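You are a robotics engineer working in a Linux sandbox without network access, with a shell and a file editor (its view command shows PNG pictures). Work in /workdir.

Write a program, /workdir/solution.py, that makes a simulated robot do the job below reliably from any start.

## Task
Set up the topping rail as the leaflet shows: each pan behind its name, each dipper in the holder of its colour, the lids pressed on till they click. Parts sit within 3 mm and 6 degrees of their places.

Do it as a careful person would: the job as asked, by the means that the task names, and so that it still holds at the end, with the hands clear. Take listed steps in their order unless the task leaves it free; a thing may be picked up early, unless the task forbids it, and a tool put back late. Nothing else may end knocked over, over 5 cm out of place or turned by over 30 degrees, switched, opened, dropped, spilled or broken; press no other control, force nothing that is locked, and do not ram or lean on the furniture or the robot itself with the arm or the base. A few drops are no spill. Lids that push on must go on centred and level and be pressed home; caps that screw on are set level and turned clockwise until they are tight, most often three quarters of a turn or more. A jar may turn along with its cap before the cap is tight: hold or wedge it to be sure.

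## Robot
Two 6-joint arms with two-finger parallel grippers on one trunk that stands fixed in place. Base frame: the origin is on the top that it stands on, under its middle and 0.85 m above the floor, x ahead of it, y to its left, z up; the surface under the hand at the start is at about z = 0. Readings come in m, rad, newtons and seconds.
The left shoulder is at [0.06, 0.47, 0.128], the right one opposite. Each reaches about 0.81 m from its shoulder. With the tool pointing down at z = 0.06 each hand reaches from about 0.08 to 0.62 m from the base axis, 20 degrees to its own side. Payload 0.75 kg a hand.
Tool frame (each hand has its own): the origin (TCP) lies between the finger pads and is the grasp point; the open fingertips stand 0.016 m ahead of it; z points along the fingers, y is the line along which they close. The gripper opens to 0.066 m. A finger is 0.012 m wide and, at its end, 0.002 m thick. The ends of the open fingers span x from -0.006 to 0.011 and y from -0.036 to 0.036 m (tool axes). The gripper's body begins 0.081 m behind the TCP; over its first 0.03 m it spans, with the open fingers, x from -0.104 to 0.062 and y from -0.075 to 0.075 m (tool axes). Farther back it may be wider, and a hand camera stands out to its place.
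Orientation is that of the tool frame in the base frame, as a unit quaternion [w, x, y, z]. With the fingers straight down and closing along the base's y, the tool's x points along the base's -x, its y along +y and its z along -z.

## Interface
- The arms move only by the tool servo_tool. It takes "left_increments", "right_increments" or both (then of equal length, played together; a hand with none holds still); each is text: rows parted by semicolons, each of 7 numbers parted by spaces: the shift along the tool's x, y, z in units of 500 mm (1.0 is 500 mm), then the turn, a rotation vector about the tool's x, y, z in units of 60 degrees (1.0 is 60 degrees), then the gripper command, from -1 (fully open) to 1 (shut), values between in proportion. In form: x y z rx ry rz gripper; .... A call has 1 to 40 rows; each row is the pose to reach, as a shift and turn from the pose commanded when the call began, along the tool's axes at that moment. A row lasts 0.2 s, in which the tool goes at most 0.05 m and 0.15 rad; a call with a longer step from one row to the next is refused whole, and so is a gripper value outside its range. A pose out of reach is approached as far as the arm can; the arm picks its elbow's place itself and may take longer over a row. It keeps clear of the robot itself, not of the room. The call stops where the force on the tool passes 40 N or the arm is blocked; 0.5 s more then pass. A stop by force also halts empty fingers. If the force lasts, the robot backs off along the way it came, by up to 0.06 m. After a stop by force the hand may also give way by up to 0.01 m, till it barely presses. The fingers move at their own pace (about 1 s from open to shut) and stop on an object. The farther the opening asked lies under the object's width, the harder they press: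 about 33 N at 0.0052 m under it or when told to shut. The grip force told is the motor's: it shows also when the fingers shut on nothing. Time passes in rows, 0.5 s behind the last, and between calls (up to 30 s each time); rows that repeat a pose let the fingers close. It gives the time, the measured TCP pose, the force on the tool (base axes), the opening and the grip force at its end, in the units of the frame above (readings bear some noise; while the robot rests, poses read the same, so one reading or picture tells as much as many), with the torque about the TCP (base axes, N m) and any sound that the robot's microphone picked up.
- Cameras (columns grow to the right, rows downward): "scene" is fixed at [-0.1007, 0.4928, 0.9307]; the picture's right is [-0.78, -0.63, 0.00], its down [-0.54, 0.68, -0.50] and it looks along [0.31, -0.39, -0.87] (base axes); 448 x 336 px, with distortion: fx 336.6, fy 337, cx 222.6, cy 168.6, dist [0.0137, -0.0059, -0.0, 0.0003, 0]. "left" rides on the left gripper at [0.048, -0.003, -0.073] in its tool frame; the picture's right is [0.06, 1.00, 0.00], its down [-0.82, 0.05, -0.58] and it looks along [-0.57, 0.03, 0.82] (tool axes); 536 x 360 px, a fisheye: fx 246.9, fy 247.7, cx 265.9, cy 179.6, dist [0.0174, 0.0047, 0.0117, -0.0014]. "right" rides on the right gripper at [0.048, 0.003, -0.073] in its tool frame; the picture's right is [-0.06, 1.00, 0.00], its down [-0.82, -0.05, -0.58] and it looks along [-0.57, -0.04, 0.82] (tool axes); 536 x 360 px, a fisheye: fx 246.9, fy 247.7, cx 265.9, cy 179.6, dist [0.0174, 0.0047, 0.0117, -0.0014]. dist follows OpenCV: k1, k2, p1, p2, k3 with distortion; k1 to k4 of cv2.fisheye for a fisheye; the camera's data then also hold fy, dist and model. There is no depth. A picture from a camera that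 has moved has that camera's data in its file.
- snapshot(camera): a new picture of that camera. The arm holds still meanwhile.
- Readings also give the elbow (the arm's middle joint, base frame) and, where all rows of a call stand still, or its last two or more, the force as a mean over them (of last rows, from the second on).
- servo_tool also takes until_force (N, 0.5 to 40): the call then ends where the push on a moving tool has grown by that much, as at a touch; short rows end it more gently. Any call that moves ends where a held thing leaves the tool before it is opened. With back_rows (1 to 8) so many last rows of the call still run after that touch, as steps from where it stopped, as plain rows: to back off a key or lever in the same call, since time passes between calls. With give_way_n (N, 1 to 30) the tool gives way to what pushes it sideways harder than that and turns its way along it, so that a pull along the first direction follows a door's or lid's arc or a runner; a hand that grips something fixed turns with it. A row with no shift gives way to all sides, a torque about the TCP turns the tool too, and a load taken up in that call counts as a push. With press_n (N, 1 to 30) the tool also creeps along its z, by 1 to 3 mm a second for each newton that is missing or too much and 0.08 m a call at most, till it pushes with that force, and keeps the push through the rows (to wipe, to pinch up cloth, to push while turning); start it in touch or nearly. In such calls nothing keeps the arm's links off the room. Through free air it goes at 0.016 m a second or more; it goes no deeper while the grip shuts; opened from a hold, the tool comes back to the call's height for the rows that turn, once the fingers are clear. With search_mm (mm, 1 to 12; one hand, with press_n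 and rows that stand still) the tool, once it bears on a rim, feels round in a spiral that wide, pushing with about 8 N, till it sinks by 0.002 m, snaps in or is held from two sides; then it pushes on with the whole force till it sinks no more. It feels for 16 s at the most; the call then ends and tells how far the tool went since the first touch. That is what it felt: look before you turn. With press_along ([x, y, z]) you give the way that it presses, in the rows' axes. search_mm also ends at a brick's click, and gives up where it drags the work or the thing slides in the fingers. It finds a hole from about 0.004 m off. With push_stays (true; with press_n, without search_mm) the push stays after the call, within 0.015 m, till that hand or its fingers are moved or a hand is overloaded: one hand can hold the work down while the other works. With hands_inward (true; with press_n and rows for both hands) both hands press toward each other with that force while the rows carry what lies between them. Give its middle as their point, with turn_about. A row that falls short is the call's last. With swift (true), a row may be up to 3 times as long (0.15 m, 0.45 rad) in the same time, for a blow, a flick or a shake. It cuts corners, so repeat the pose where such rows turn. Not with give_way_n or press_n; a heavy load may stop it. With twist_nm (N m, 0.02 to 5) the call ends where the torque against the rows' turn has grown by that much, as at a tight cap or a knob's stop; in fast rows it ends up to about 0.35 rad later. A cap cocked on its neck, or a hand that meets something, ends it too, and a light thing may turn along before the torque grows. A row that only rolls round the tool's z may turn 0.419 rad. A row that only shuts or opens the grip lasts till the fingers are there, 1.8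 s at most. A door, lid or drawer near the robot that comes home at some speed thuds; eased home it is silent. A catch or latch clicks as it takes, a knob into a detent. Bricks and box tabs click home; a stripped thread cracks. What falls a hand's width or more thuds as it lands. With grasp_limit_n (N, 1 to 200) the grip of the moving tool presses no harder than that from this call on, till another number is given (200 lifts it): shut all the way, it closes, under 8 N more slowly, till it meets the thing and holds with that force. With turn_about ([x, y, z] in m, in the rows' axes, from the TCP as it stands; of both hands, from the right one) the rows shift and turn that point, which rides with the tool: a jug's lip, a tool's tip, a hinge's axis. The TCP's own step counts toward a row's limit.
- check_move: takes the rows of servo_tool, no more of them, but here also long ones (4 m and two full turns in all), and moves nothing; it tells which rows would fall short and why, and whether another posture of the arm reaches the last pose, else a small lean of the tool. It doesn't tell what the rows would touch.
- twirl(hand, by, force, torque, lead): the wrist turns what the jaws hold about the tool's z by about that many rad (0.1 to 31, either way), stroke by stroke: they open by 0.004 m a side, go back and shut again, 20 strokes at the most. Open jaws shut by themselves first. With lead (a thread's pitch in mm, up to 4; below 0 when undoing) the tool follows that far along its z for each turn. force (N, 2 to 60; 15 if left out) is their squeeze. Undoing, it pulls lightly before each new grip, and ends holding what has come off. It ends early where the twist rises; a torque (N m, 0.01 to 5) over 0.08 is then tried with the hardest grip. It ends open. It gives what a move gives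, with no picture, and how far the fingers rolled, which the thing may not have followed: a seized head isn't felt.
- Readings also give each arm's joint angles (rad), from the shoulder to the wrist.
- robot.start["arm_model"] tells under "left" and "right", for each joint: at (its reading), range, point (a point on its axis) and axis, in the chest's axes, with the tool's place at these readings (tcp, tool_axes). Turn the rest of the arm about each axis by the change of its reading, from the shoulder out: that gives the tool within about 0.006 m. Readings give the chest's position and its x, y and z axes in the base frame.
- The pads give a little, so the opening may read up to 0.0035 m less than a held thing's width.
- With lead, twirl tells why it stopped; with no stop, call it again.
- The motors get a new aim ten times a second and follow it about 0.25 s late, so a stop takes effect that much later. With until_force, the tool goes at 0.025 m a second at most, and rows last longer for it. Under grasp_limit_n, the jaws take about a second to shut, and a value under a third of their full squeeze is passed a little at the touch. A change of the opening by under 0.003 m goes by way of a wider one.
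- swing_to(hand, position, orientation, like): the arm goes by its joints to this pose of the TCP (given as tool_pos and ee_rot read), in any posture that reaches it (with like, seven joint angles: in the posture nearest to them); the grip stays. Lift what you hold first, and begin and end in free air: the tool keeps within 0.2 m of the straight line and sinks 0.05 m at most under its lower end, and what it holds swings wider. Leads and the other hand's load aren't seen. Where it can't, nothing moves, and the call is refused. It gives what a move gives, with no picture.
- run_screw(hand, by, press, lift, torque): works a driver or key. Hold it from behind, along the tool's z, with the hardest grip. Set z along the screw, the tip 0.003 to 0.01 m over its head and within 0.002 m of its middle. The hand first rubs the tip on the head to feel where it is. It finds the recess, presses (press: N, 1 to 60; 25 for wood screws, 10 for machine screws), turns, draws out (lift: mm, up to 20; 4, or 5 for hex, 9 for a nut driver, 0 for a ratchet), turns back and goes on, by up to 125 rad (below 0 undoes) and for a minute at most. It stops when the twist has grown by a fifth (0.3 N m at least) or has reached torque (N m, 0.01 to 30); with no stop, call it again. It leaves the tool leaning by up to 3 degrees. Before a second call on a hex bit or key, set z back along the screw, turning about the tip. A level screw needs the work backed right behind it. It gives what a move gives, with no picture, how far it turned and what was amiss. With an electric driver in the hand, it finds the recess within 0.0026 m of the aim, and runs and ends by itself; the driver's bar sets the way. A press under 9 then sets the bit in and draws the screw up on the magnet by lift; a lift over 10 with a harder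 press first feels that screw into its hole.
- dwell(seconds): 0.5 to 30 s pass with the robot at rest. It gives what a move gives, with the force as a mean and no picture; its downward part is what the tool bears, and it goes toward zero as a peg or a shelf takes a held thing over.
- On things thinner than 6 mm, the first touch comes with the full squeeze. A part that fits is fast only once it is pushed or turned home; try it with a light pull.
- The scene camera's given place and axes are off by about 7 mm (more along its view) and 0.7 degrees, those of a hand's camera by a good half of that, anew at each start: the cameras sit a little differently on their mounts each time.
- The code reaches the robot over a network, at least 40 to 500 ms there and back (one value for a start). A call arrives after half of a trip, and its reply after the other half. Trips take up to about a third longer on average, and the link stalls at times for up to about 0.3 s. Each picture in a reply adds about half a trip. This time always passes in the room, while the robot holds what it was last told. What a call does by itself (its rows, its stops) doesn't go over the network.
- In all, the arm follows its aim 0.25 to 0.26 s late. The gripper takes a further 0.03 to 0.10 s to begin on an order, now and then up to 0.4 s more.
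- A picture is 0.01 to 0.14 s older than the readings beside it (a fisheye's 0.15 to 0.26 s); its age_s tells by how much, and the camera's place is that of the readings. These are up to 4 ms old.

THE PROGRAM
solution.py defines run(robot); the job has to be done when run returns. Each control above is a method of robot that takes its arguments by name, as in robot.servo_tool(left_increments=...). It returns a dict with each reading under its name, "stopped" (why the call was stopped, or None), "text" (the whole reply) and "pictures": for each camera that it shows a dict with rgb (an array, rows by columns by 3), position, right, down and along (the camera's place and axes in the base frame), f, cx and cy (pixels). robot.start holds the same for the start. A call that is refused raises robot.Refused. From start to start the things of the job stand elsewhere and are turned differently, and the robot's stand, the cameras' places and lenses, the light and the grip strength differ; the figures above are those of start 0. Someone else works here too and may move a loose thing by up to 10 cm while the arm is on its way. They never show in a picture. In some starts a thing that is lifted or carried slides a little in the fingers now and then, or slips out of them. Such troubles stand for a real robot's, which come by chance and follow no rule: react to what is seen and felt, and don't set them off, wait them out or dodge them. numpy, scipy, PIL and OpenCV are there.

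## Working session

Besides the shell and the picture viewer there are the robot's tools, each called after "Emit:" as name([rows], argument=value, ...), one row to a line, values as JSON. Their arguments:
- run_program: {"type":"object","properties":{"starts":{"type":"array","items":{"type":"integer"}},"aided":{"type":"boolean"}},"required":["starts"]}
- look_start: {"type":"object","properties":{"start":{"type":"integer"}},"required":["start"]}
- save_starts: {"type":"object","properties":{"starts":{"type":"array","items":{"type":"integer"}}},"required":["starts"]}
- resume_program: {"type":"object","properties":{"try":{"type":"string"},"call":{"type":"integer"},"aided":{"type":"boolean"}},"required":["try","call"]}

Start 0 reads:
time: 0.0
left_tool_pos: [0.3186, 0.1515, 0.2334]
left_ee_rot: [-0.005, 0.003, 1.0, 0.006]
left_force: [-0.3, -0.8, 0.0]
left_moment: [0.01, 0.05, 0.0]
left_grip_width: 0.066
left_finger_force: 0.1
left_joint angles: [0.888, 0.187, 0.0, 1.312, 0.0, 1.658, 0.883]
left_elbow: [0.1321, 0.3809, 0.4121]
right_tool_pos: [0.3212, -0.1452, 0.2343]
right_ee_rot: [-0.004, -0.004, 1.0, -0.004]
right_force: [-1.0, -1.5, -0.6]
right_moment: [0.04, 0.0, 0.02]
right_grip_width: 0.066
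right_finger_force: 0.1
right_joint angles: [0.894, 0.209, 0.0, 1.278, 0.002, 1.667, 0.885]
right_elbow: [0.1348, -0.376, 0.409]
chest position: [-0.0002, 0.0, 0.1279]
chest axes: [[1.0, -0.0002, 0.0], [0.0002, 1.0, 0.0], [0.0, 0.0, 1.0]]
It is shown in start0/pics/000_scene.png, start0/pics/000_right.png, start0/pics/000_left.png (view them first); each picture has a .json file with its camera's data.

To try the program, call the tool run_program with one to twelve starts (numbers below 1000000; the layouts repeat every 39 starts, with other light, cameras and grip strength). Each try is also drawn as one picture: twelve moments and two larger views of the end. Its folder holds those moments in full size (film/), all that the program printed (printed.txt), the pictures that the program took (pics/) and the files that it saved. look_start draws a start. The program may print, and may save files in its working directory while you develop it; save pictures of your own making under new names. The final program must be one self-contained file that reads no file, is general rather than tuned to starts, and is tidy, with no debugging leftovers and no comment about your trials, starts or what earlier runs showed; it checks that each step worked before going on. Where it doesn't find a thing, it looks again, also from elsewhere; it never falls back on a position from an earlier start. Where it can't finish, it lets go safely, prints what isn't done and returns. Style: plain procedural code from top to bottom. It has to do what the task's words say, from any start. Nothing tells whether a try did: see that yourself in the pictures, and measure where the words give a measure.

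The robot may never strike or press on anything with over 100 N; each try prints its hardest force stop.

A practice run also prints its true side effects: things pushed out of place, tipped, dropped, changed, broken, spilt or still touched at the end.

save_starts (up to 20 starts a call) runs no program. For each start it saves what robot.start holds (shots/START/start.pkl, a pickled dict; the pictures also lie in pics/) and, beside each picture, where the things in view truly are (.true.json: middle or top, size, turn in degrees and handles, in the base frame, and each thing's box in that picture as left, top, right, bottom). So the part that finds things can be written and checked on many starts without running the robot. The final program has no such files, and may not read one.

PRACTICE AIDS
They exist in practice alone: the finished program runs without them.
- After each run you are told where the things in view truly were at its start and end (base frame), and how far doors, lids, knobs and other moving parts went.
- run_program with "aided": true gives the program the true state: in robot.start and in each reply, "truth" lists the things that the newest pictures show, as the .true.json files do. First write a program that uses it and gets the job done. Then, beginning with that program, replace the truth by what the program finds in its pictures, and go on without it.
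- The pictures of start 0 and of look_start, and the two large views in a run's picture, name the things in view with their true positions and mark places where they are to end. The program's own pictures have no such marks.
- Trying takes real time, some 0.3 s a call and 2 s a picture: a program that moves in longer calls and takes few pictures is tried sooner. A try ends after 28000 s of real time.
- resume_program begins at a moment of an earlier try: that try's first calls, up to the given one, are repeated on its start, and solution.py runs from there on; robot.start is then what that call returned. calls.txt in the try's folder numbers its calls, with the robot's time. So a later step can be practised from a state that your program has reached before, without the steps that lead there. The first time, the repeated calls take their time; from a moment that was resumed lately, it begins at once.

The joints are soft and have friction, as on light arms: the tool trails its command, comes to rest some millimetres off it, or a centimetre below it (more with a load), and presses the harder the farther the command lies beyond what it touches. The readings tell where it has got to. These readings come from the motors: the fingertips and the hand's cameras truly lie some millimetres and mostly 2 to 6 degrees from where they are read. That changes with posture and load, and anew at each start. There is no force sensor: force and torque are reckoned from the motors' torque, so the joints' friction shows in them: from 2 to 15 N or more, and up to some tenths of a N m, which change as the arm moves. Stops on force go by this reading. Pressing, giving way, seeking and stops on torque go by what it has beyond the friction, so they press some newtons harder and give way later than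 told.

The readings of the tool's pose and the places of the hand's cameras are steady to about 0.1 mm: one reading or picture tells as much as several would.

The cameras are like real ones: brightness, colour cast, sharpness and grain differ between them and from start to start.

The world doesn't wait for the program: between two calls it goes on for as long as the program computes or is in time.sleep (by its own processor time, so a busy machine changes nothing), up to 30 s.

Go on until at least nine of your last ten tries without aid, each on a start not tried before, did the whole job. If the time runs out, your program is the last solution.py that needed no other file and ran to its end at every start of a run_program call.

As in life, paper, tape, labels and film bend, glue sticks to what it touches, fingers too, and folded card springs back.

```bash
cd /workdir; ls -laR . | head -50; cat start0/pics/*.json; nproc; free -g; python3 -c "import cv2, scipy, numpy; print(cv2.__version__, scipy.__version__, numpy.__version__)"; python3 --version
```

```text
.:
total 16
drwxr-xr-x  4 agent agent 4096 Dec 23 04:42 .
drwxr-xr-x 22 root  root  4096 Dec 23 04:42 ..
drwxr-xr-x  2 agent agent 4096 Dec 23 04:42 pics
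drwxr-xr-x  3 agent agent 4096 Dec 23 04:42 start0

./pics:
total 8
drwxr-xr-x 2 agent agent 4096 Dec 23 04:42 .
drwxr-xr-x 4 agent agent 4096 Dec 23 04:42 ..

./start0:
total 12
drwxr-xr-x 3 agent agent 4096 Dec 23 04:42 .
drwxr-xr-x 4 agent agent 4096 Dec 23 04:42 ..
drwxr-xr-x 2 agent agent 4096 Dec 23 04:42 pics

./start0/pics:
total 828
drwxr-xr-x 2 agent agent   4096 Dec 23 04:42 .
drwxr-xr-x 3 agent agent   4096 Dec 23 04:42 ..
-rw-r--r-- 1 agent agent    273 Jan  1  1970 000_left.json
-rw-r--r-- 1 agent agent 297803 Jan  1  1970 000_left.png
-rw-r--r-- 1 agent agent    275 Jan  1  1970 000_right.json
-rw-r--r-- 1 agent agent 283591 Jan  1  1970 000_right.png
-rw-r--r-- 1 agent agent    276 Jan  1  1970 000_scene.json
-rw-r--r-- 1 agent agent 239976 Jan  1  1970 000_scene.png
{"position": [0.2704, 0.1469, 0.3065], "right": [-0.0549, 0.9984, 0.0128], "down": [0.8217, 0.038, 0.5688], "along": [0.5673, 0.0418, -0.8224], "f": 246.9, "cx": 265.9, "cy": 179.6, "fy": 247.7, "dist": [0.0174, 0.0047, 0.0117, -0.0014], "model": "fisheye", "age_s": 0.201}{"position": [0.2746, -0.1414, 0.3076], "right": [0.0524, 0.9985, -0.0099], "down": [0.8211, -0.0374, 0.5695], "along": [0.5683, -0.038, -0.822], "f": 246.9, "cx": 265.9, "cy": 179.6, "fy": 247.7, "dist": [0.0174, 0.0047, 0.0117, -0.0014], "model": "fisheye", "age_s": 0.186}{"position": [-0.1007, 0.4928, 0.9307], "right": [-0.7793, -0.6267, 0.0], "down": [-0.5443, 0.6769, -0.4955], "along": [0.3105, -0.3862, -0.8686], "f": 336.6, "cx": 222.6, "cy": 168.6, "fy": 337.0, "dist": [0.0137, -0.0059, -0.0, 0.0003, 0], "model": "radial", "age_s": 0.044}2
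               total        used        free      shared  buff/cache   available
Mem:               3           0           3           0           0           3
Swap:              0           0           0
4.12.0 1.16.1 2.3.5
Python 3.13.15
```

View /workdir/start0/pics/000_scene.png

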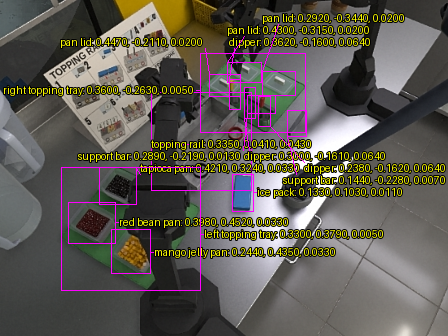

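View /workdir/start0/pics/000_right.png

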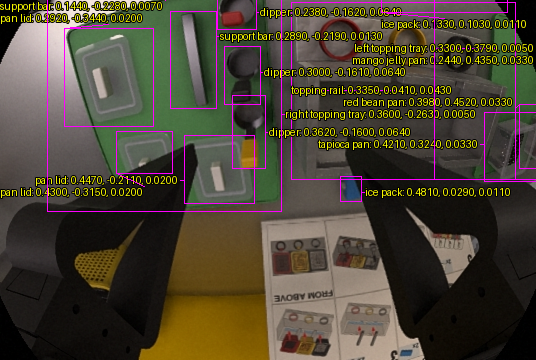

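View /workdir/start0/pics/000_left.png

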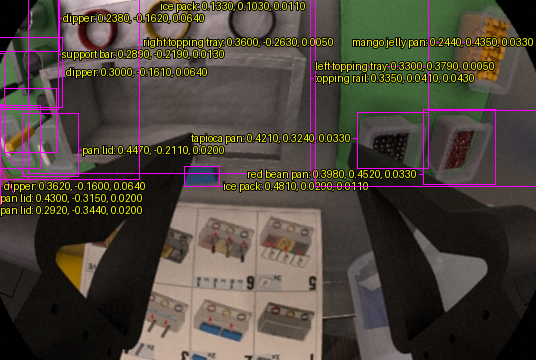

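Emit:
save_starts(starts=[0,1,2,3,4,5,6,7,8,9,10,11,12,13,14,15,16,17,18,19])

```text
shots/0: start.pkl, pics/000_scene.true.json, pics/000_right.true.json, pics/000_left.true.json
shots/1: start.pkl, pics/000_scene.true.json, pics/000_right.true.json, pics/000_left.true.json
shots/2: start.pkl, pics/000_scene.true.json, pics/000_right.true.json, pics/000_left.true.json
shots/3: start.pkl, pics/000_scene.true.json, pics/000_right.true.json, pics/000_left.true.json
shots/4: start.pkl, pics/000_scene.true.json, pics/000_right.true.json, pics/000_left.true.json
shots/5: start.pkl, pics/000_scene.true.json, pics/000_right.true.json, pics/000_left.true.json
shots/6: start.pkl, pics/000_scene.true.json, pics/000_right.true.json, pics/000_left.true.json
shots/7: start.pkl, pics/000_scene.true.json, pics/000_right.true.json, pics/000_left.true.json
shots/8: start.pkl, pics/000_scene.true.json, pics/000_right.true.json, pics/000_left.true.json
shots/9: start.pkl, pics/000_scene.true.json, pics/000_right.true.json, pics/000_left.true.json
shots/10: start.pkl, pics/000_scene.true.json, pics/000_right.true.json, pics/000_left.true.json
shots/11: start.pkl, pics/000_scene.true.json, pics/000_right.true.json, pics/000_left.true.json
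shots/12: start.pkl, pics/000_scene.true.json, pics/000_right.true.json, pics/000_left.true.json
shots/13: start.pkl, pics/000_scene.true.json, pics/000_right.true.json, pics/000_left.true.json
shots/14: start.pkl, pics/000_scene.true.json, pics/000_right.true.json, pics/000_left.true.json
shots/15: start.pkl, pics/000_scene.true.json, pics/000_right.true.json, pics/000_left.true.json
shots/16: start.pkl, pics/000_scene.true.json, pics/000_right.true.json, pics/000_left.true.json
shots/17: start.pkl, pics/000_scene.true.json, pics/000_right.true.json, pics/000_left.true.json
shots/18: start.pkl, pics/000_scene.true.json, pics/000_right.true.json, pics/000_left.true.json
shots/19: start.pkl, pics/000_scene.true.json, pics/000_right.true.json, pics/000_left.true.json
```

Emit:
look_start(start=1)

```text
time: 0.0
left_tool_pos: [0.3403, 0.0923, 0.2342]
left_ee_rot: [-0.005, 0.003, 1.0, 0.007]
left_force: [0.7, 0.8, -0.9]
left_moment: [-0.04, -0.01, -0.02]
left_grip_width: 0.066
left_finger_force: 0.0
left_joint angles: [0.932, 0.431, 0.0, 0.944, 0.0, 1.784, 0.927]
left_elbow: [0.167, 0.3262, 0.3761]
right_tool_pos: [0.3373, -0.2461, 0.2681]
right_ee_rot: [-0.004, -0.003, 1.0, -0.004]
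right_force: [-0.3, -0.1, -0.4]
right_moment: [-0.02, -0.01, -0.01]
right_grip_width: 0.066
right_finger_force: 0.0
right_joint angles: [0.681, 0.007, 0.0, 1.429, 0.0, 1.717, 0.674]
right_elbow: [0.108, -0.4311, 0.4277]
chest position: [0.0001, -0.0001, 0.128]
chest axes: [[1.0, 0.0, 0.0], [0.0, 1.0, 0.0], [0.0, 0.0, 1.0]]
pictures: runs/002_start1/pics/000_scene.png, runs/002_start1/pics/000_right.png, runs/002_start1/pics/000_left.png
```

```bash
cd /workdir; ls -R shots/0; cat shots/0/pics/000_scene.true.json; echo; python3 -c "
import pickle
d=pickle.load(open('shots/0/start.pkl','rb'))
for k,v in d.items():
    if k=='pictures':
        for c,p in v.items(): print(c,{a:(b.shape if a=='rgb' else b) for a,b in p.items()})
    else: print(k,repr(v))
"
```

```text
shots/0:
pics
start.pkl

shots/0/pics:
000_left.json
000_left.png
000_left.true.json
000_right.json
000_right.png
000_right.true.json
000_scene.json
000_scene.png
000_scene.true.json
{"time_s": 0.0, "things": [{"name": "topping rail", "centre": [0.335, 0.041, 0.043], "size": [0.281, 0.176, 0.085], "yaw": -90.0, "tilt": 0, "foot_top_z": [0.0, 0.085], "box": [151, 92, 251, 190]}, {"name": "tapioca pan", "centre": [0.421, 0.324, 0.033], "size": [0.088, 0.108, 0.053], "yaw": -78.0, "tilt": 0, "foot_top_z": [0.006, 0.059], "box": [99, 167, 136, 204]}, {"name": "dipper", "centre": [0.3, -0.161, 0.064], "size": [0.038, 0.042, 0.115], "yaw": -89.0, "tilt": 0, "foot_top_z": [0.006, 0.121], "box": [244, 87, 255, 118]}, {"name": "mango jelly pan", "centre": [0.244, 0.435, 0.033], "size": [0.088, 0.108, 0.053], "yaw": -82.0, "tilt": 0, "foot_top_z": [0.006, 0.059], "box": [111, 229, 150, 273]}, {"name": "dipper", "centre": [0.362, -0.16, 0.064], "size": [0.038, 0.042, 0.115], "yaw": -89.0, "tilt": 0, "foot_top_z": [0.006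, 0.121], "box": [229, 79, 240, 109]}, {"name": "red bean pan", "centre": [0.398, 0.452, 0.033], "size": [0.088, 0.108, 0.053], "yaw": -79.0, "tilt": 0, "foot_top_z": [0.006, 0.059], "box": [68, 202, 115, 243]}, {"name": "dipper", "centre": [0.238, -0.162, 0.064], "size": [0.038, 0.042, 0.115], "yaw": -89.0, "tilt": 0, "foot_top_z": [0.006, 0.121], "box": [258, 96, 270, 126]}, {"name": "ice pack", "centre": [0.133, 0.103, 0.011], "size": [0.114, 0.054, 0.022], "yaw": -58.0, "tilt": 0, "foot_top_z": [0.0, 0.022], "box": [232, 174, 253, 211]}, {"name": "support bar", "centre": [0.289, -0.219, 0.013], "size": [0.014, 0.114, 0.014], "yaw": -89.0, "tilt": 0, "foot_top_z": [0.006, 0.02], "box": [247, 95, 275, 113]}, {"name": "ice pack", "centre": [0.481, 0.029, 0.011], "size": [0.114, 0.054, 0.022], "yaw": -82.0, "tilt": 0, "foot_top_z": [0.0, 0.022]}, {"name": "support bar", "centre": [0.144, -0.228, 0.007], "size": [0.014, 0.114, 0.014], "yaw": -176.0, "tilt": 0, "foot_top_z": [0.0, 0.014], "box": [287, 110, 306, 136]}, {"name": "pan lid", "centre": [0.447, -0.211, 0.02], "size": [0.088, 0.108, 0.028], "yaw": -89.0, "tilt": 0, "foot_top_z": [0.006, 0.034], "box": [209, 74, 240, 96]}, {"name": "pan lid", "centre": [0.43, -0.315, 0.02], "size": [0.088, 0.108, 0.028], "yaw": 90.0, "tilt": 0, "foot_top_z": [0.006, 0.034], "box": [227, 62, 261, 82]}, {"name": "pan lid", "centre": [0.292, -0.344, 0.02], "size": [0.088, 0.108, 0.028], "yaw": -89.0, "tilt": 0, "foot_top_z": [0.006, 0.034], "box": [262, 71, 295, 95]}, {"name": "right topping tray", "centre": [0.36, -0.263, 0.005], "size": [0.27, 0.31, 0.009], "yaw": -89.0, "tilt": 0, "foot_top_z": [0.0, 0.009], "box": [200, 53, 305, 132]}, {"name": "left topping tray", "centre": [0.33, 0.379, 0.005], "size": [0.27, 0.31, 0.009], "yaw":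 -80.0, "tilt": 0, "foot_top_z": [0.0, 0.009], "box": [61, 167, 200, 290]}]}
stopped None
text 'time: 0.0\nleft_tool_pos: [0.3186, 0.1515, 0.2334]\nleft_ee_rot: [-0.005, 0.003, 1.0, 0.006]\nleft_force: [-0.3, -0.8, 0.0]\nleft_moment: [0.01, 0.05, 0.0]\nleft_grip_width: 0.066\nleft_finger_force: 0.1\nleft_joint angles: [0.888, 0.187, 0.0, 1.312, 0.0, 1.658, 0.883]\nleft_elbow: [0.1321, 0.3809, 0.4121]\nright_tool_pos: [0.3212, -0.1452, 0.2343]\nright_ee_rot: [-0.004, -0.004, 1.0, -0.004]\nright_force: [-1.0, -1.5, -0.6]\nright_moment: [0.04, 0.0, 0.02]\nright_grip_width: 0.066\nright_finger_force: 0.1\nright_joint angles: [0.894, 0.209, 0.0, 1.278, 0.002, 1.667, 0.885]\nright_elbow: [0.1348, -0.376, 0.409]\nchest position: [-0.0002, 0.0, 0.1279]\nchest axes: [[1.0, -0.0002, 0.0], [0.0002, 1.0, 0.0], [0.0, 0.0, 1.0]]'
time 0.0
left_tool_pos [0.3186, 0.1515, 0.2334]
left_ee_rot [-0.005, 0.003, 1.0, 0.006]
left_force [-0.3, -0.8, 0.0]
left_moment [0.01, 0.05, 0.0]
left_grip_width 0.066
left_finger_force 0.1
left_joint angles [0.888, 0.187, 0.0, 1.312, 0.0, 1.658, 0.883]
left_elbow [0.1321, 0.3809, 0.4121]
right_tool_pos [0.3212, -0.1452, 0.2343]
right_ee_rot [-0.004, -0.004, 1.0, -0.004]
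right_force [-1.0, -1.5, -0.6]
right_moment [0.04, 0.0, 0.02]
right_grip_width 0.066
right_finger_force 0.1
right_joint angles [0.894, 0.209, 0.0, 1.278, 0.002, 1.667, 0.885]
right_elbow [0.1348, -0.376, 0.409]
chest position [-0.0002, 0.0, 0.1279]
chest axes [[1.0, -0.0002, 0.0], [0.0002, 1.0, 0.0], [0.0, 0.0, 1.0]]
scene {'position': array([-0.1007,  0.4928,  0.9307]), 'right': array([-0.7793, -0.6267,  0.    ]), 'down': array([-0.5443,  0.6769, -0.4955]), 'along': array([ 0.3105, -0.3862, -0.8686]), 'f': 336.6, 'cx': 222.6, 'cy': 168.6, 'fy': 337.0, 'dist': array([ 0.0137, -0.0059, -0.    ,  0.0003,  0.    ]), 'model': 'radial', 'age_s': 0.044, 'rgb': (336, 448, 3)}
right {'position': array([ 0.2746, -0.1414,  0.3076]), 'right': array([ 0.0524,  0.9985, -0.0099]), 'down': array([ 0.8211, -0.0374,  0.5695]), 'along': array([ 0.5683, -0.038 , -0.822 ]), 'f': 246.9, 'cx': 265.9, 'cy': 179.6, 'fy': 247.7, 'dist': array([ 0.0174,  0.0047,  0.0117, -0.0014]), 'model': 'fisheye', 'age_s': 0.186, 'rgb': (360, 536, 3)}
left {'position': array([0.2704, 0.1469, 0.3065]), 'right': array([-0.0549,  0.9984,  0.0128]), 'down': array([0.8217, 0.038 , 0.5688]), 'along': array([ 0.5673,  0.0418, -0.8224]), 'f': 246.9, 'cx': 265.9, 'cy': 179.6, 'fy': 247.7, 'dist': array([ 0.0174,  0.0047,  0.0117, -0.0014]), 'model': 'fisheye', 'age_s': 0.201, 'rgb': (360, 536, 3)}
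arm_model {'left': {'at': [0.88925, 0.1864, 0.0, 1.31301, 0.00017, 1.65859, 0.88296], 'range': [[-3.05433, 3.05433], [-1.81514, 1.22173], [0.0, 0.0], [0.03491, 3.10669], [-3.05433, 3.05433], [-1.8326, 2.19911], [-3.05433, 3.05433]], 'point': [[0.06, 0.47, -0.048], [0.06, 0.47, 0.0], [0.06, 0.47, 0.0], [0.1319, 0.3814, 0.2838], [0.2576, 0.2265, 0.2981], [0.3204, 0.149, 0.3052], [0.3193, 0.1503, 0.2005]], 'axis': [[0.0, 0.0, -1.0], [0.7766, 0.6301, 0.0], [0.0, 0.0, 0.0], [0.7766, 0.6301, 0.0], [-0.6284, 0.7746, -0.0713], [0.7766, 0.63, -0.0001], [0.0105, -0.0127, 0.9999]], 'slides': [False, False, False, False, False, False, False], 'tcp': [0.3184, 0.1515, 0.1055], 'tool_axes': [[-0.9999, 0.0054, 0.0097], [0.0055, 0.9999, 0.0126], [-0.0097, 0.0127, -0.9999]]}, 'right': {'at': [0.89308, 0.20909, 0.0, 1.27828, 0.0014, 1.66749, 0.88558], 'range': [[-3.05433, 3.05433], [-1.81514, 1.22173], [0.0, 0.0], [0.03491, 3.10669], [-3.05433, 3.05433], [-1.8326, 2.19911], [-3.05433, 3.05433]], 'point': [[0.06, -0.47, -0.048], [0.06, -0.47, 0.0], [0.06, -0.47, 0.0], [0.1356, -0.3761, 0.2811], [0.2605, -0.2209, 0.2978], [0.323, -0.1433, 0.3062], [0.322, -0.1442, 0.2015]], 'axis': [[0.0, 0.0, 1.0], [-0.779, 0.627, 0.0], [0.0, 0.0, 0.0], [-0.779, 0.627, 0.0], [0.6249, 0.7763, 0.0835], [-0.7791, 0.627, 0.0013], [-0.0093, -0.0094, -0.9999]], 'slides': [False, False, False, False, False, False, False], 'tcp': [0.3212, -0.1451, 0.1065], 'tool_axes': [[-0.9999, -0.0068, 0.0085], [-0.0069, 0.9999, -0.0093], [-0.0085, -0.0094, -0.9999]]}}
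```

Emit:
save_starts(starts=[20,21,22,23,24,25,26,27,28,29,30,31,32,33,34,35,36,37,38])

```text
shots/20: start.pkl, pics/000_scene.true.json, pics/000_right.true.json, pics/000_left.true.json
shots/21: start.pkl, pics/000_scene.true.json, pics/000_right.true.json, pics/000_left.true.json
shots/22: start.pkl, pics/000_scene.true.json, pics/000_right.true.json, pics/000_left.true.json
shots/23: start.pkl, pics/000_scene.true.json, pics/000_right.true.json, pics/000_left.true.json
shots/24: start.pkl, pics/000_scene.true.json, pics/000_right.true.json, pics/000_left.true.json
shots/25: start.pkl, pics/000_scene.true.json, pics/000_right.true.json, pics/000_left.true.json
shots/26: start.pkl, pics/000_scene.true.json, pics/000_right.true.json, pics/000_left.true.json
shots/27: start.pkl, pics/000_scene.true.json, pics/000_right.true.json, pics/000_left.true.json
shots/28: start.pkl, pics/000_scene.true.json, pics/000_right.true.json, pics/000_left.true.json
shots/29: start.pkl, pics/000_scene.true.json, pics/000_right.true.json, pics/000_left.true.json
shots/30: start.pkl, pics/000_scene.true.json, pics/000_right.true.json, pics/000_left.true.json
shots/31: start.pkl, pics/000_scene.true.json, pics/000_right.true.json, pics/000_left.true.json
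shots/32: start.pkl, pics/000_scene.true.json, pics/000_right.true.json, pics/000_left.true.json
shots/33: start.pkl, pics/000_scene.true.json, pics/000_right.true.json, pics/000_left.true.json
shots/34: start.pkl, pics/000_scene.true.json, pics/000_right.true.json, pics/000_left.true.json
shots/35: start.pkl, pics/000_scene.true.json, pics/000_right.true.json, pics/000_left.true.json
shots/36: start.pkl, pics/000_scene.true.json, pics/000_right.true.json, pics/000_left.true.json
shots/37: start.pkl, pics/000_scene.true.json, pics/000_right.true.json, pics/000_left.true.json
shots/38: start.pkl, pics/000_scene.true.json, pics/000_right.true.json, pics/000_left.true.json
```

```bash
cd /workdir; mkdir -p v; cat > up.py <<'E'
import sys,cv2
# up.py in out scale [x0 y0 x1 y1]
im=cv2.imread(sys.argv[1]); s=float(sys.argv[3])
if len(sys.argv)>4:
    x0,y0,x1,y1=map(int,sys.argv[4:8]); im=im[y0:y1,x0:x1]
cv2.imwrite(sys.argv[2],cv2.resize(im,None,fx=s,fy=s,interpolation=cv2.INTER_CUBIC))
E
python3 up.py shots/0/pics/000_scene.png v/a.png 3; python3 up.py shots/0/pics/000_left.png v/b.png 2.5;python3 up.py shots/0/pics/000_right.png v/c.png 2.5
```

```text
(no output)
```

View /workdir/v/a.png

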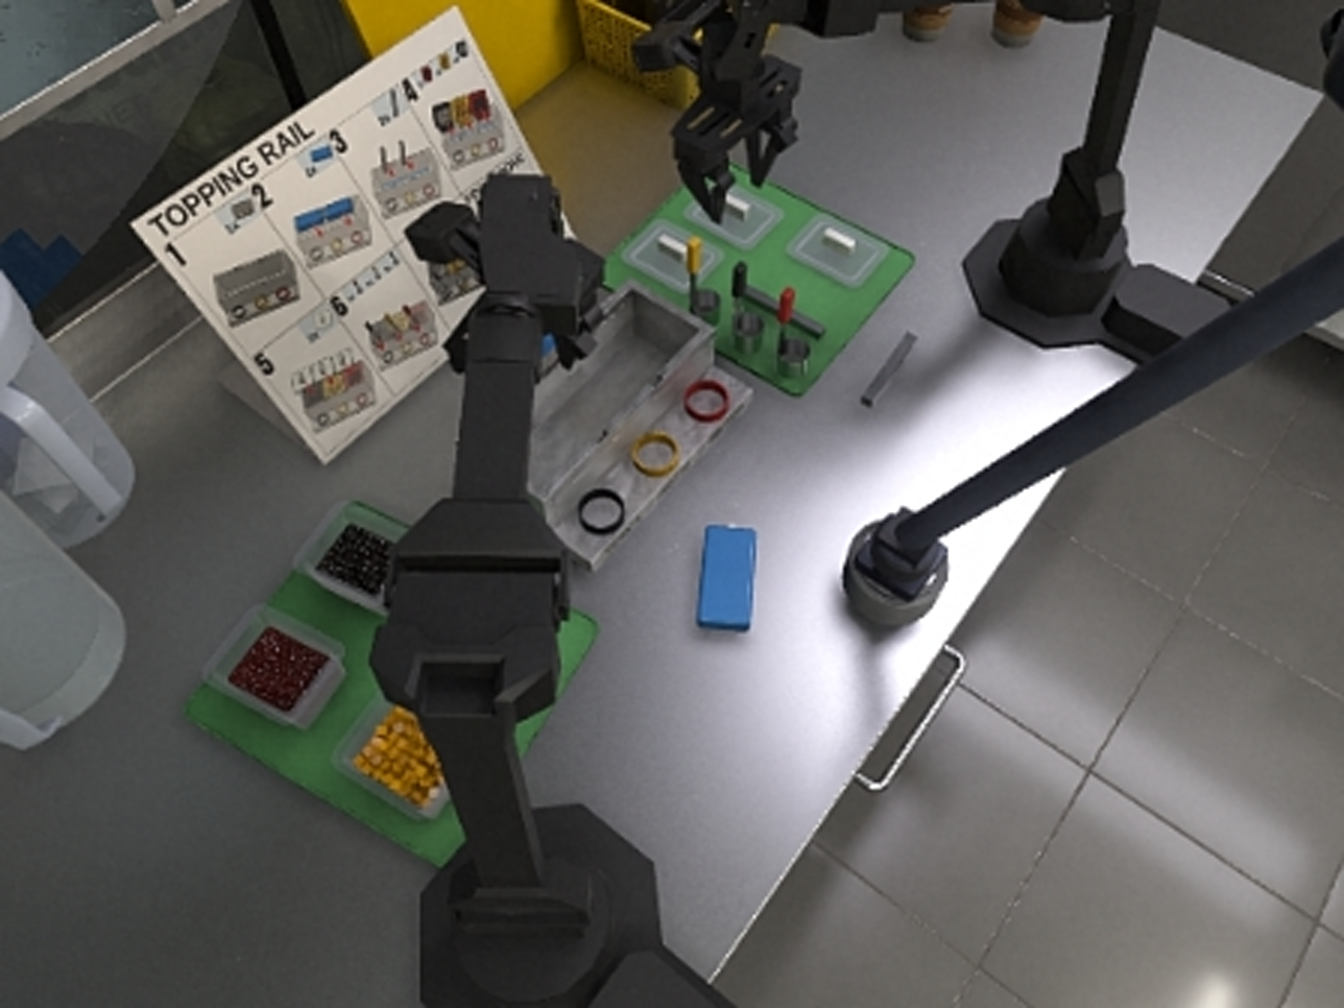

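View /workdir/v/b.png

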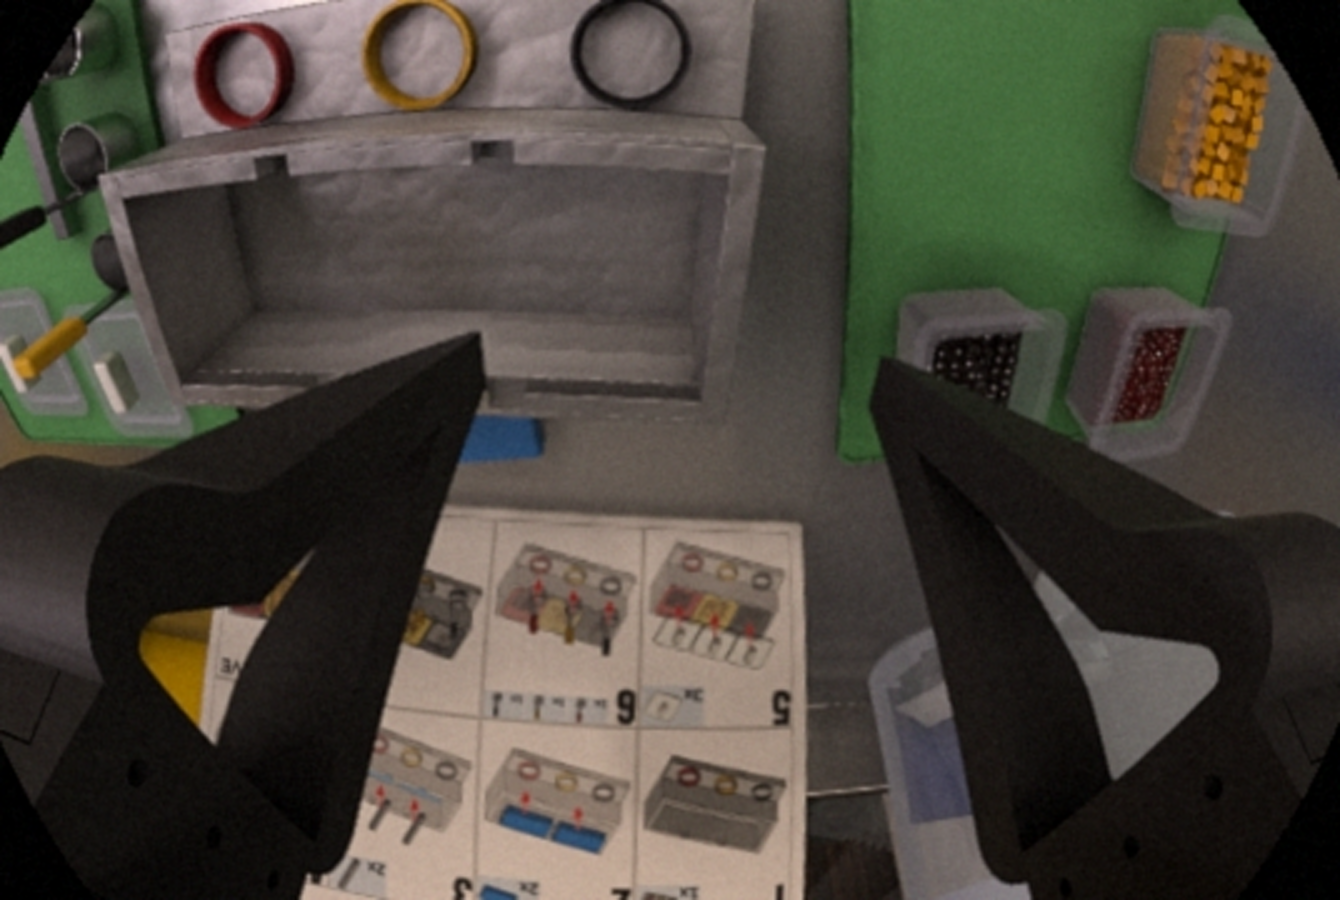

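View /workdir/v/c.png

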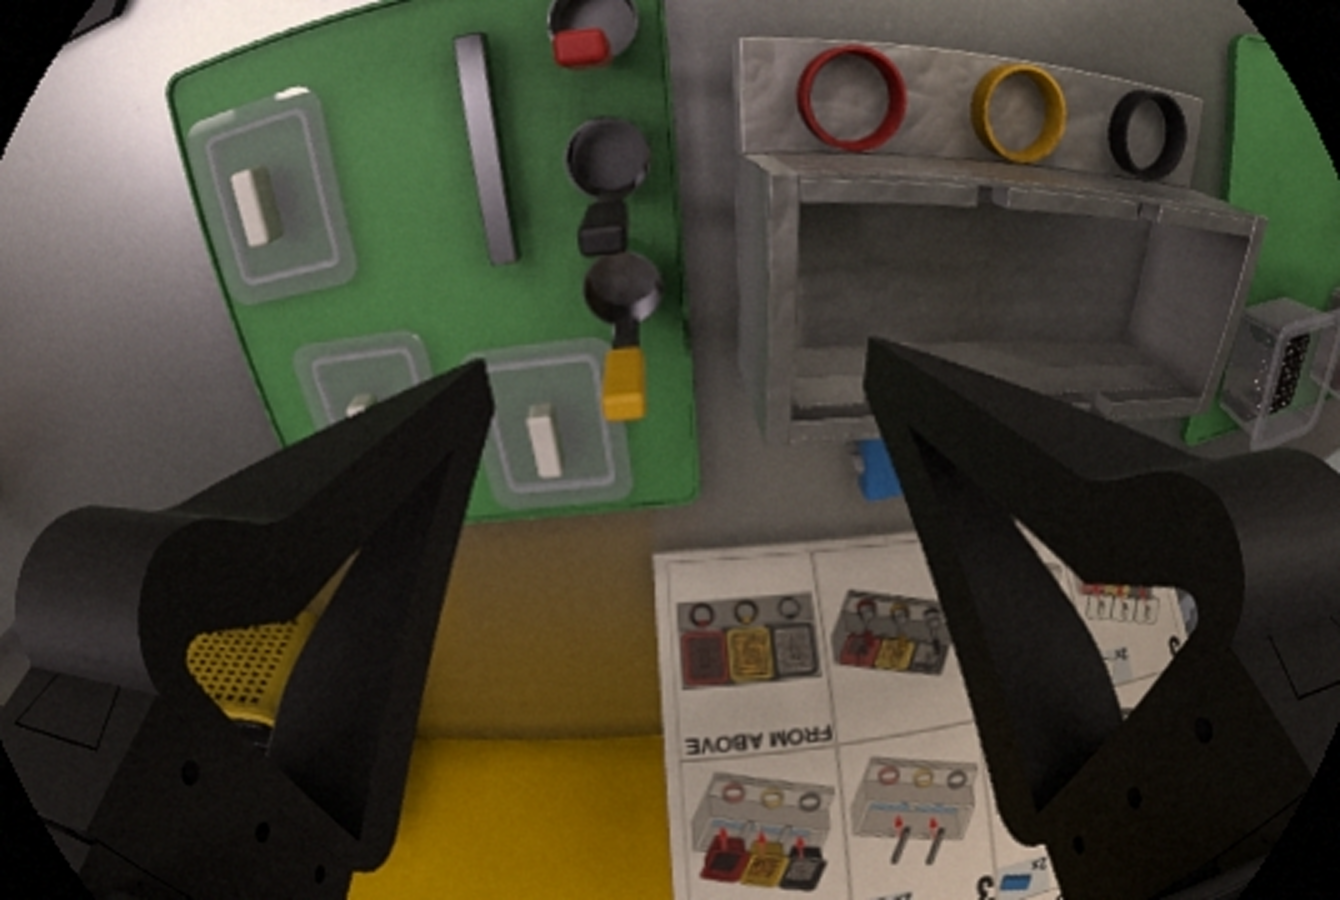

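```bash
cd /workdir; cat > mont.py <<'E'
import sys,cv2,numpy as np
def mont(ims,cols):
    h=max(i.shape[0] for i in ims); w=max(i.shape[1] for i in ims)
    rows=(len(ims)+cols-1)//cols
    o=np.zeros((rows*h,cols*w,3),np.uint8)
    for k,i in enumerate(ims):
        o[k//cols*h:k//cols*h+i.shape[0],k%cols*w:k%cols*w+i.shape[1]]=i
    return o
if __name__=='__main__':
    out=sys.argv[1]; cols=int(sys.argv[2]); s=float(sys.argv[3])
    ims=[]
    for f in sys.argv[4:]:
        i=cv2.imread(f); i=cv2.resize(i,None,fx=s,fy=s,interpolation=cv2.INTER_CUBIC if s>1 else cv2.INTER_AREA)
        cv2.putText(i,f[-28:],(3,12),0,0.4,(0,255,255),1); ims.append(i)
    cv2.imwrite(out,mont(ims,cols))
E
python3 mont.py v/a.png 4 1 $(for i in $(seq 1 12); do echo shots/$i/pics/000_scene.png; done)
python3 mont.py v/b.png 4 1 $(for i in $(seq 13 24); do echo shots/$i/pics/000_scene.png; done)
python3 - <<'E'
import json,glob
for s in range(39):
    T={}
    for c in ['scene','left','right']:
        for t in json.load(open(f'shots/{s}/pics/000_{c}.true.json'))['things']:
            T[(t['name'],tuple(t['centre']))]=t
    print(s,len(T),' | '.join(f"{t['name'].replace('topping ','').replace('support ','').replace(' pan','').replace('pan ','')[:4]} {t['centre'][0]*1000:.0f},{t['centre'][1]*1000:.0f},{t['yaw']:.0f}" for k,t in sorted(T.items())))
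E
```

```text
0 16 dipp 238,-162,-89 | dipp 300,-161,-89 | dipp 362,-160,-89 | ice  133,103,-58 | ice  481,29,-82 | left 330,379,-80 | mang 244,435,-82 | lid 292,-344,-89 | lid 430,-315,90 | lid 447,-211,-89 | red  398,452,-79 | righ 360,-263,-89 | bar 144,-228,-176 | bar 289,-219,-89 | tapi 421,324,-78 | rail 335,41,-90
1 16 dipp 214,-257,-88 | dipp 276,-254,-88 | dipp 338,-251,-88 | ice  115,34,72 | ice  273,210,-92 | left 311,274,-92 | mang 239,347,-94 | lid 281,-431,-167 | lid 429,-423,-88 | lid 438,-298,74 | red  393,330,-91 | righ 338,-355,-88 | bar 62,-278,54 | bar 290,-335,81 | tapi 388,201,-90 | rail 326,23,177
2 16 dipp 203,-148,-92 | dipp 265,-150,-92 | dipp 327,-152,-92 | ice  57,290,103 | ice  112,138,-140 | left 358,350,-87 | mang 280,416,-89 | lid 246,-333,-92 | lid 404,-330,-92 | lid 409,-208,-92 | red  435,414,-86 | righ 319,-255,-92 | bar 230,-261,95 | bar 576,-356,-45 | tapi 456,280,-25 | rail 350,44,-90
3 16 dipp 175,-361,-89 | dipp 237,-359,-89 | dipp 299,-358,-89 | ice  45,-152,-56 | ice  247,142,-97 | mang 224,281,-99 | lid 229,-543,-89 | lid 384,-409,-89 | lid 387,-531,-89 | red  376,252,-96 | bar 226,-418,-89 | bar 227,-460,-89 | tapi 360,123,-95 | rail 294,-111,90 | wate 549,444,-111 | wate 566,438,-111
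4 16 dipp 228,-190,-87 | dipp 290,-187,-87 | dipp 352,-184,-87 | ice  142,111,112 | ice  284,307,-89 | left 318,373,-89 | mang 242,442,-91 | lid 287,-371,-87 | lid 438,-233,-87 | lid 444,-355,-87 | red  397,434,-88 | righ 353,-287,-87 | bar 158,-101,2 | bar 291,-278,-110 | tapi 399,304,-87 | rail 341,39,-89
5 16 dipp 225,-162,-90 | dipp 287,-162,-90 | dipp 349,-162,-90 | ice  109,125,-163 | ice  191,326,-98 | left 312,375,-98 | mang 248,455,-100 | lid 275,-345,-90 | lid 433,-337,-90 | lid 433,-215,-90 | red  400,424,-97 | righ 345,-265,-90 | bar 168,-31,-140 | bar 242,-446,86 | tapi 382,295,-96 | rail 346,43,-96
6 16 dipp 244,-222,-100 | dipp 305,-233,-100 | dipp 366,-244,-100 | ice  136,129,-30 | ice  312,229,-87 | left 344,296,-87 | mang 266,363,-89 | lid 262,-411,-100 | lid 419,-431,-100 | lid 439,-310,-100 | red  422,360,-86 | righ 344,-345,-100 | bar 136,-99,-128 | bar 183,-3,64 | tapi 417,239,-68 | rail 356,-14,-86
7 16 dipp 206,-258,-89 | dipp 268,-257,-89 | dipp 330,-256,-89 | ice  255,179,-83 | ice  333,189,-83 | left 359,258,-83 | mang 276,318,-85 | lid 275,-422,137 | lid 415,-307,-89 | lid 429,-439,101 | red  431,327,-82 | righ 328,-359,-89 | bar 98,-125,123 | bar 474,-618,113 | tapi 447,198,-81 | rail 300,-57,-89
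8 16 dipp 157,-344,-85 | dipp 218,-339,-85 | dipp 280,-333,-85 | ice  154,130,-92 | ice  232,127,-92 | mang 197,264,-94 | lid 222,-522,-85 | lid 368,-379,-85 | lid 379,-501,-85 | red  351,249,-91 | bar 58,-228,-128 | bar 292,-450,-175 | tapi 347,119,-90 | rail 304,-113,-96 | wate 549,444,-111 | wate 566,438,-111
9 16 dipp 202,-366,-80 | dipp 263,-355,-80 | dipp 324,-344,-80 | ice  131,56,123 | ice  164,-128,-104 | mang 239,269,-79 | lid 264,-538,146 | lid 416,-380,-80 | lid 438,-500,-80 | red  405,294,-90 | bar 262,-414,-80 | bar 506,-141,7 | tapi 421,168,-75 | rail 348,-122,-91 | wate 599,444,-111 | wate 616,438,-111
10 16 dipp 237,-266,-96 | dipp 298,-273,-96 | dipp 360,-279,-96 | ice  218,170,-72 | ice  292,194,-72 | left 305,267,-72 | mang 212,310,-74 | lid 267,-453,-96 | lid 425,-462,-96 | lid 438,-341,-96 | red  363,349,-71 | righ 345,-381,-96 | bar 163,-40,-21 | bar 280,-329,-96 | tapi 395,204,17 | rail 367,-69,-88
11 16 dipp 225,-162,-90 | dipp 287,-162,-90 | dipp 349,-162,-90 | ice  96,101,-21 | ice  263,284,-92 | left 378,345,-92 | mang 306,418,-94 | lid 275,-345,-90 | lid 433,-337,-90 | lid 433,-215,-90 | red  460,402,-91 | righ 345,-265,-90 | bar 145,-81,21 | bar 275,-220,-90 | tapi 455,272,-90 | rail 327,36,99
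12 16 dipp 230,-295,-90 | dipp 292,-295,-90 | dipp 354,-296,-90 | ice  202,277,-114 | ice  274,245,-114 | left 332,290,-114 | mang 292,384,-116 | lid 279,-478,-90 | lid 437,-471,-90 | lid 437,-349,-90 | red  430,312,-113 | righ 349,-399,-90 | bar 132,-215,-149 | bar 454,-558,74 | tapi 377,193,-112 | rail 335,-61,-95
13 16 dipp 237,-283,-89 | dipp 299,-282,-89 | dipp 361,-281,-89 | ice  125,38,-119 | ice  154,259,-105 | left 348,278,-98 | mang 282,358,-100 | lid 301,-476,77 | lid 446,-333,-89 | lid 448,-455,-89 | red  435,327,-97 | righ 359,-384,-89 | bar 130,-291,3 | bar 288,-340,-89 | tapi 418,199,-96 | rail 334,-54,-91
14 16 dipp 239,-277,-90 | dipp 301,-277,-90 | dipp 363,-277,-90 | ice  116,-1,64 | ice  265,235,33 | left 329,277,-101 | mang 268,360,-103 | lid 289,-460,-90 | lid 447,-452,-90 | lid 456,-337,5 | red  409,311,163 | righ 359,-380,-90 | bar 124,-155,-4 | bar 289,-335,-90 | tapi 394,194,-99 | rail 387,-57,-93
15 16 dipp 231,-195,-88 | dipp 293,-193,-88 | dipp 355,-191,-88 | ice  144,103,97 | ice  251,290,-77 | left 342,386,-78 | mang 254,439,-80 | lid 287,-376,-88 | lid 436,-373,-66 | lid 441,-242,-88 | red  407,462,-77 | righ 354,-294,-88 | bar 128,-180,-26 | bar 135,-47,-139 | tapi 435,335,-76 | rail 346,37,-89
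16 16 dipp 203,-349,-91 | dipp 265,-350,-91 | dipp 327,-350,-91 | ice  93,-52,90 | ice  177,124,-55 | mang 189,266,-89 | lid 261,-515,-79 | lid 409,-526,-91 | lid 410,-404,-91 | red  345,264,-86 | bar 94,-272,135 | bar 438,-235,35 | tapi 351,134,-85 | rail 290,-118,-92 | wate 549,444,-111 | wate 566,438,-111
17 16 dipp 251,-193,-90 | dipp 313,-193,-90 | dipp 375,-193,-90 | ice  132,68,127 | ice  195,316,-96 | left 314,368,-96 | mang 247,446,-98 | lid 320,-381,86 | lid 459,-368,-90 | lid 459,-246,-90 | red  400,419,-95 | bar 103,-128,-88 | bar 278,-277,-75 | tapi 401,270,-108 | rail 323,35,-89 | rail 628,88,-96
18 16 dipp 221,-198,-84 | dipp 283,-191,-84 | dipp 344,-184,-84 | ice  149,82,140 | ice  222,286,-90 | left 335,351,-90 | mang 260,421,-92 | lid 291,-374,-84 | lid 434,-227,-84 | lid 447,-348,-84 | red  415,410,-89 | righ 352,-287,-84 | bar 107,-65,-91 | bar 282,-291,-84 | tapi 415,280,-88 | rail 353,30,-90
19 16 dipp 210,-171,-102 | dipp 271,-183,-102 | dipp 331,-196,-102 | ice  72,159,-77 | ice  325,271,-91 | left 360,336,-91 | mang 286,407,-93 | lid 221,-360,-102 | lid 377,-385,-102 | lid 402,-266,-102 | red  441,395,-90 | righ 306,-296,-102 | bar 217,-271,64 | bar 614,-222,30 | tapi 440,265,-89 | rail 324,13,178
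20 16 dipp 183,-233,-18 | dipp 251,-227,-75 | dipp 311,-211,-75 | ice  118,150,-168 | ice  523,-5,-87 | left 323,372,-101 | mang 262,454,-103 | lid 287,-407,-75 | lid 406,-241,-75 | lid 437,-359,-75 | red  413,416,-100 | righ 334,-312,-75 | bar 118,-64,-83 | bar 250,-307,149 | tapi 398,295,-111 | rail 340,40,-90
21 16 dipp 224,-184,-90 | dipp 286,-184,-90 | dipp 348,-183,-90 | ice  148,-36,52 | ice  284,307,-96 | left 326,368,-96 | mang 277,444,17 | lid 258,-348,37 | lid 433,-358,-90 | lid 433,-236,-90 | red  411,408,77 | righ 345,-286,-90 | bar 113,-212,169 | bar 491,46,-160 | tapi 410,275,-94 | rail 325,48,-92
22 16 dipp 238,-251,-90 | dipp 300,-251,-90 | dipp 362,-251,-90 | ice  169,62,114 | ice  386,457,32 | left 345,245,-90 | mang 270,315,-92 | lid 273,-441,-96 | lid 430,-443,104 | lid 446,-304,-90 | red  425,305,-89 | righ 358,-354,-90 | bar 153,-305,162 | bar 265,-332,-109 | tapi 432,161,-10 | rail 340,-60,-90
23 16 dipp 225,-162,-90 | dipp 287,-162,-90 | dipp 349,-162,-90 | ice  118,105,-51 | ice  466,-5,-73 | left 338,388,-87 | mang 260,454,-89 | lid 275,-345,-90 | lid 433,-337,-90 | lid 433,-215,-90 | red  402,436,96 | righ 345,-265,-90 | bar 119,-201,137 | bar 536,-243,-173 | tapi 422,323,-85 | rail 315,51,-90
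24 16 dipp 225,-262,-90 | dipp 287,-262,-90 | dipp 349,-262,-90 | ice  141,194,-79 | ice  340,180,-91 | left 375,245,-91 | mang 301,315,-93 | lid 275,-445,-90 | lid 433,-437,-90 | lid 433,-315,-90 | red  456,304,-90 | righ 345,-365,-90 | bar 122,-117,-86 | bar 291,-369,77 | tapi 466,190,84 | rail 355,-65,-89
25 16 dipp 232,-248,-92 | dipp 293,-251,-92 | dipp 355,-254,-92 | ice  123,176,-95 | ice  157,-20,55 | left 362,252,-89 | mang 267,335,-86 | lid 274,-433,-92 | lid 432,-432,-92 | lid 437,-310,-92 | red  441,313,-88 | righ 347,-356,-92 | bar 139,-246,90 | bar 412,-580,-78 | tapi 455,193,-67 | rail 351,-52,-89
26 16 dipp 225,-262,-90 | dipp 287,-262,-90 | dipp 349,-262,-90 | ice  134,-120,-50 | ice  157,55,-175 | left 361,263,-87 | mang 285,345,-110 | lid 275,-445,-90 | lid 433,-437,-90 | lid 433,-315,-90 | red  439,326,-86 | righ 345,-365,-90 | bar 275,-320,-90 | bar 405,-611,111 | tapi 444,196,-85 | rail 347,-64,-85
27 16 dipp 235,-230,-87 | dipp 297,-227,-87 | dipp 359,-225,-87 | ice  102,-13,-102 | ice  305,223,-92 | left 342,287,-92 | mang 269,359,-94 | lid 293,-411,-87 | lid 445,-274,-87 | lid 451,-395,-87 | red  437,334,-177 | righ 359,-328,-87 | bar 222,-64,-173 | bar 287,-286,-87 | tapi 420,215,-90 | rail 378,-12,-88
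28 16 dipp 157,-316,-87 | dipp 219,-312,-87 | dipp 281,-308,-87 | ice  36,200,122 | ice  266,225,-176 | left 313,258,-84 | mang 231,320,-86 | lid 237,-480,41 | lid 368,-356,-87 | lid 376,-478,-87 | red  387,325,-83 | righ 284,-411,-87 | bar 66,-345,-95 | bar 211,-370,-87 | tapi 399,196,-82 | rail 266,-49,-21
29 16 dipp 225,-162,-90 | dipp 287,-162,-90 | dipp 349,-162,-90 | ice  131,58,150 | ice  310,280,-90 | left 345,345,-90 | mang 270,415,-92 | lid 275,-345,-90 | lid 433,-337,-90 | lid 450,-207,-2 | red  425,405,-89 | righ 345,-265,-90 | bar 140,-197,155 | bar 319,-479,-65 | tapi 425,275,-88 | rail 364,36,-94
30 16 dipp 192,-177,-92 | dipp 254,-179,-92 | dipp 316,-181,-92 | ice  73,102,-1 | ice  499,135,-101 | left 363,362,-94 | mang 294,438,-96 | lid 236,-362,-92 | lid 394,-359,-92 | lid 398,-237,-92 | red  448,416,-93 | righ 309,-284,-92 | bar 203,-65,20 | bar 239,-279,-92 | tapi 438,286,-92 | rail 344,50,-87
31 16 dipp 238,-214,-93 | dipp 300,-217,-93 | dipp 362,-220,-93 | ice  128,219,-67 | ice  145,45,151 | left 367,292,-87 | mang 289,358,-89 | lid 276,-382,-94 | lid 438,-398,-93 | lid 443,-277,-93 | red  444,356,-86 | righ 353,-323,-93 | bar 91,-130,-167 | bar 283,-316,-93 | tapi 466,214,69 | rail 366,-17,-92
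32 16 dipp 223,-267,-82 | dipp 284,-259,-82 | dipp 346,-251,-82 | ice  134,58,118 | ice  330,236,-86 | left 360,304,-86 | mang 280,368,-88 | lid 296,-442,-82 | lid 436,-293,-82 | lid 452,-414,-82 | red  436,369,-85 | righ 355,-354,-82 | bar 137,-135,47 | bar 280,-318,-82 | tapi 445,240,-84 | rail 320,-21,-89
33 16 dipp 209,-319,-93 | dipp 270,-323,-93 | dipp 332,-326,-93 | ice  113,5,-97 | ice  469,-44,87 | left 319,234,-86 | mang 239,299,-88 | lid 248,-505,-93 | lid 389,-498,-86 | lid 413,-384,-93 | red  395,300,-85 | righ 322,-429,-93 | bar 239,-393,122 | bar 467,-221,-2 | tapi 404,170,-84 | rail 291,-110,-90
34 16 dipp 235,-182,-89 | dipp 297,-180,-89 | dipp 359,-179,-89 | ice  146,-13,-49 | ice  302,291,-82 | mang 244,419,-84 | lid 290,-363,-89 | lid 445,-229,-89 | lid 448,-351,-89 | red  399,430,-81 | righ 358,-282,-89 | bar 131,-212,-148 | bar 279,-281,95 | tapi 416,302,-80 | rail 354,30,-89 | rail 648,73,-92
35 16 dipp 252,-167,-90 | dipp 314,-166,-90 | dipp 376,-166,-90 | ice  140,90,-39 | ice  318,288,-84 | left 346,357,-84 | mang 249,429,139 | lid 303,-349,-90 | lid 460,-218,-90 | lid 461,-340,-90 | red  420,425,-83 | righ 372,-269,-90 | bar 346,-512,55 | bar 510,-42,178 | tapi 433,295,-82 | rail 343,32,-87
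36 16 dipp 241,-180,-97 | dipp 303,-188,-97 | dipp 364,-195,-97 | ice  104,-6,71 | ice  269,318,-17 | left 352,367,-93 | mang 282,441,-95 | lid 269,-368,-97 | lid 414,-385,-87 | lid 441,-258,-97 | red  436,422,-92 | righ 348,-297,-97 | bar 279,-286,-97 | bar 495,-47,142 | tapi 428,292,-91 | rail 327,34,-95
37 16 dipp 178,-269,-89 | dipp 240,-268,-89 | dipp 302,-267,-89 | ice  22,-146,-108 | ice  245,182,-87 | left 277,249,-87 | mang 213,325,148 | lid 233,-451,-89 | lid 387,-318,-89 | lid 390,-440,-89 | red  354,313,-86 | righ 301,-370,-89 | bar 107,-302,-8 | bar 449,-73,11 | tapi 361,183,-85 | rail 293,-65,-85
38 16 dipp 166,-246,-79 | dipp 227,-234,-79 | dipp 288,-223,-79 | ice  144,41,-143 | ice  295,241,-94 | left 335,303,-94 | mang 265,378,-96 | lid 249,-416,-79 | lid 397,-246,-144 | lid 403,-379,-79 | red  419,357,-93 | righ 303,-325,-79 | bar 127,-303,-171 | bar 169,-50,-103 | tapi 410,228,-92 | rail 350,0,-89
```

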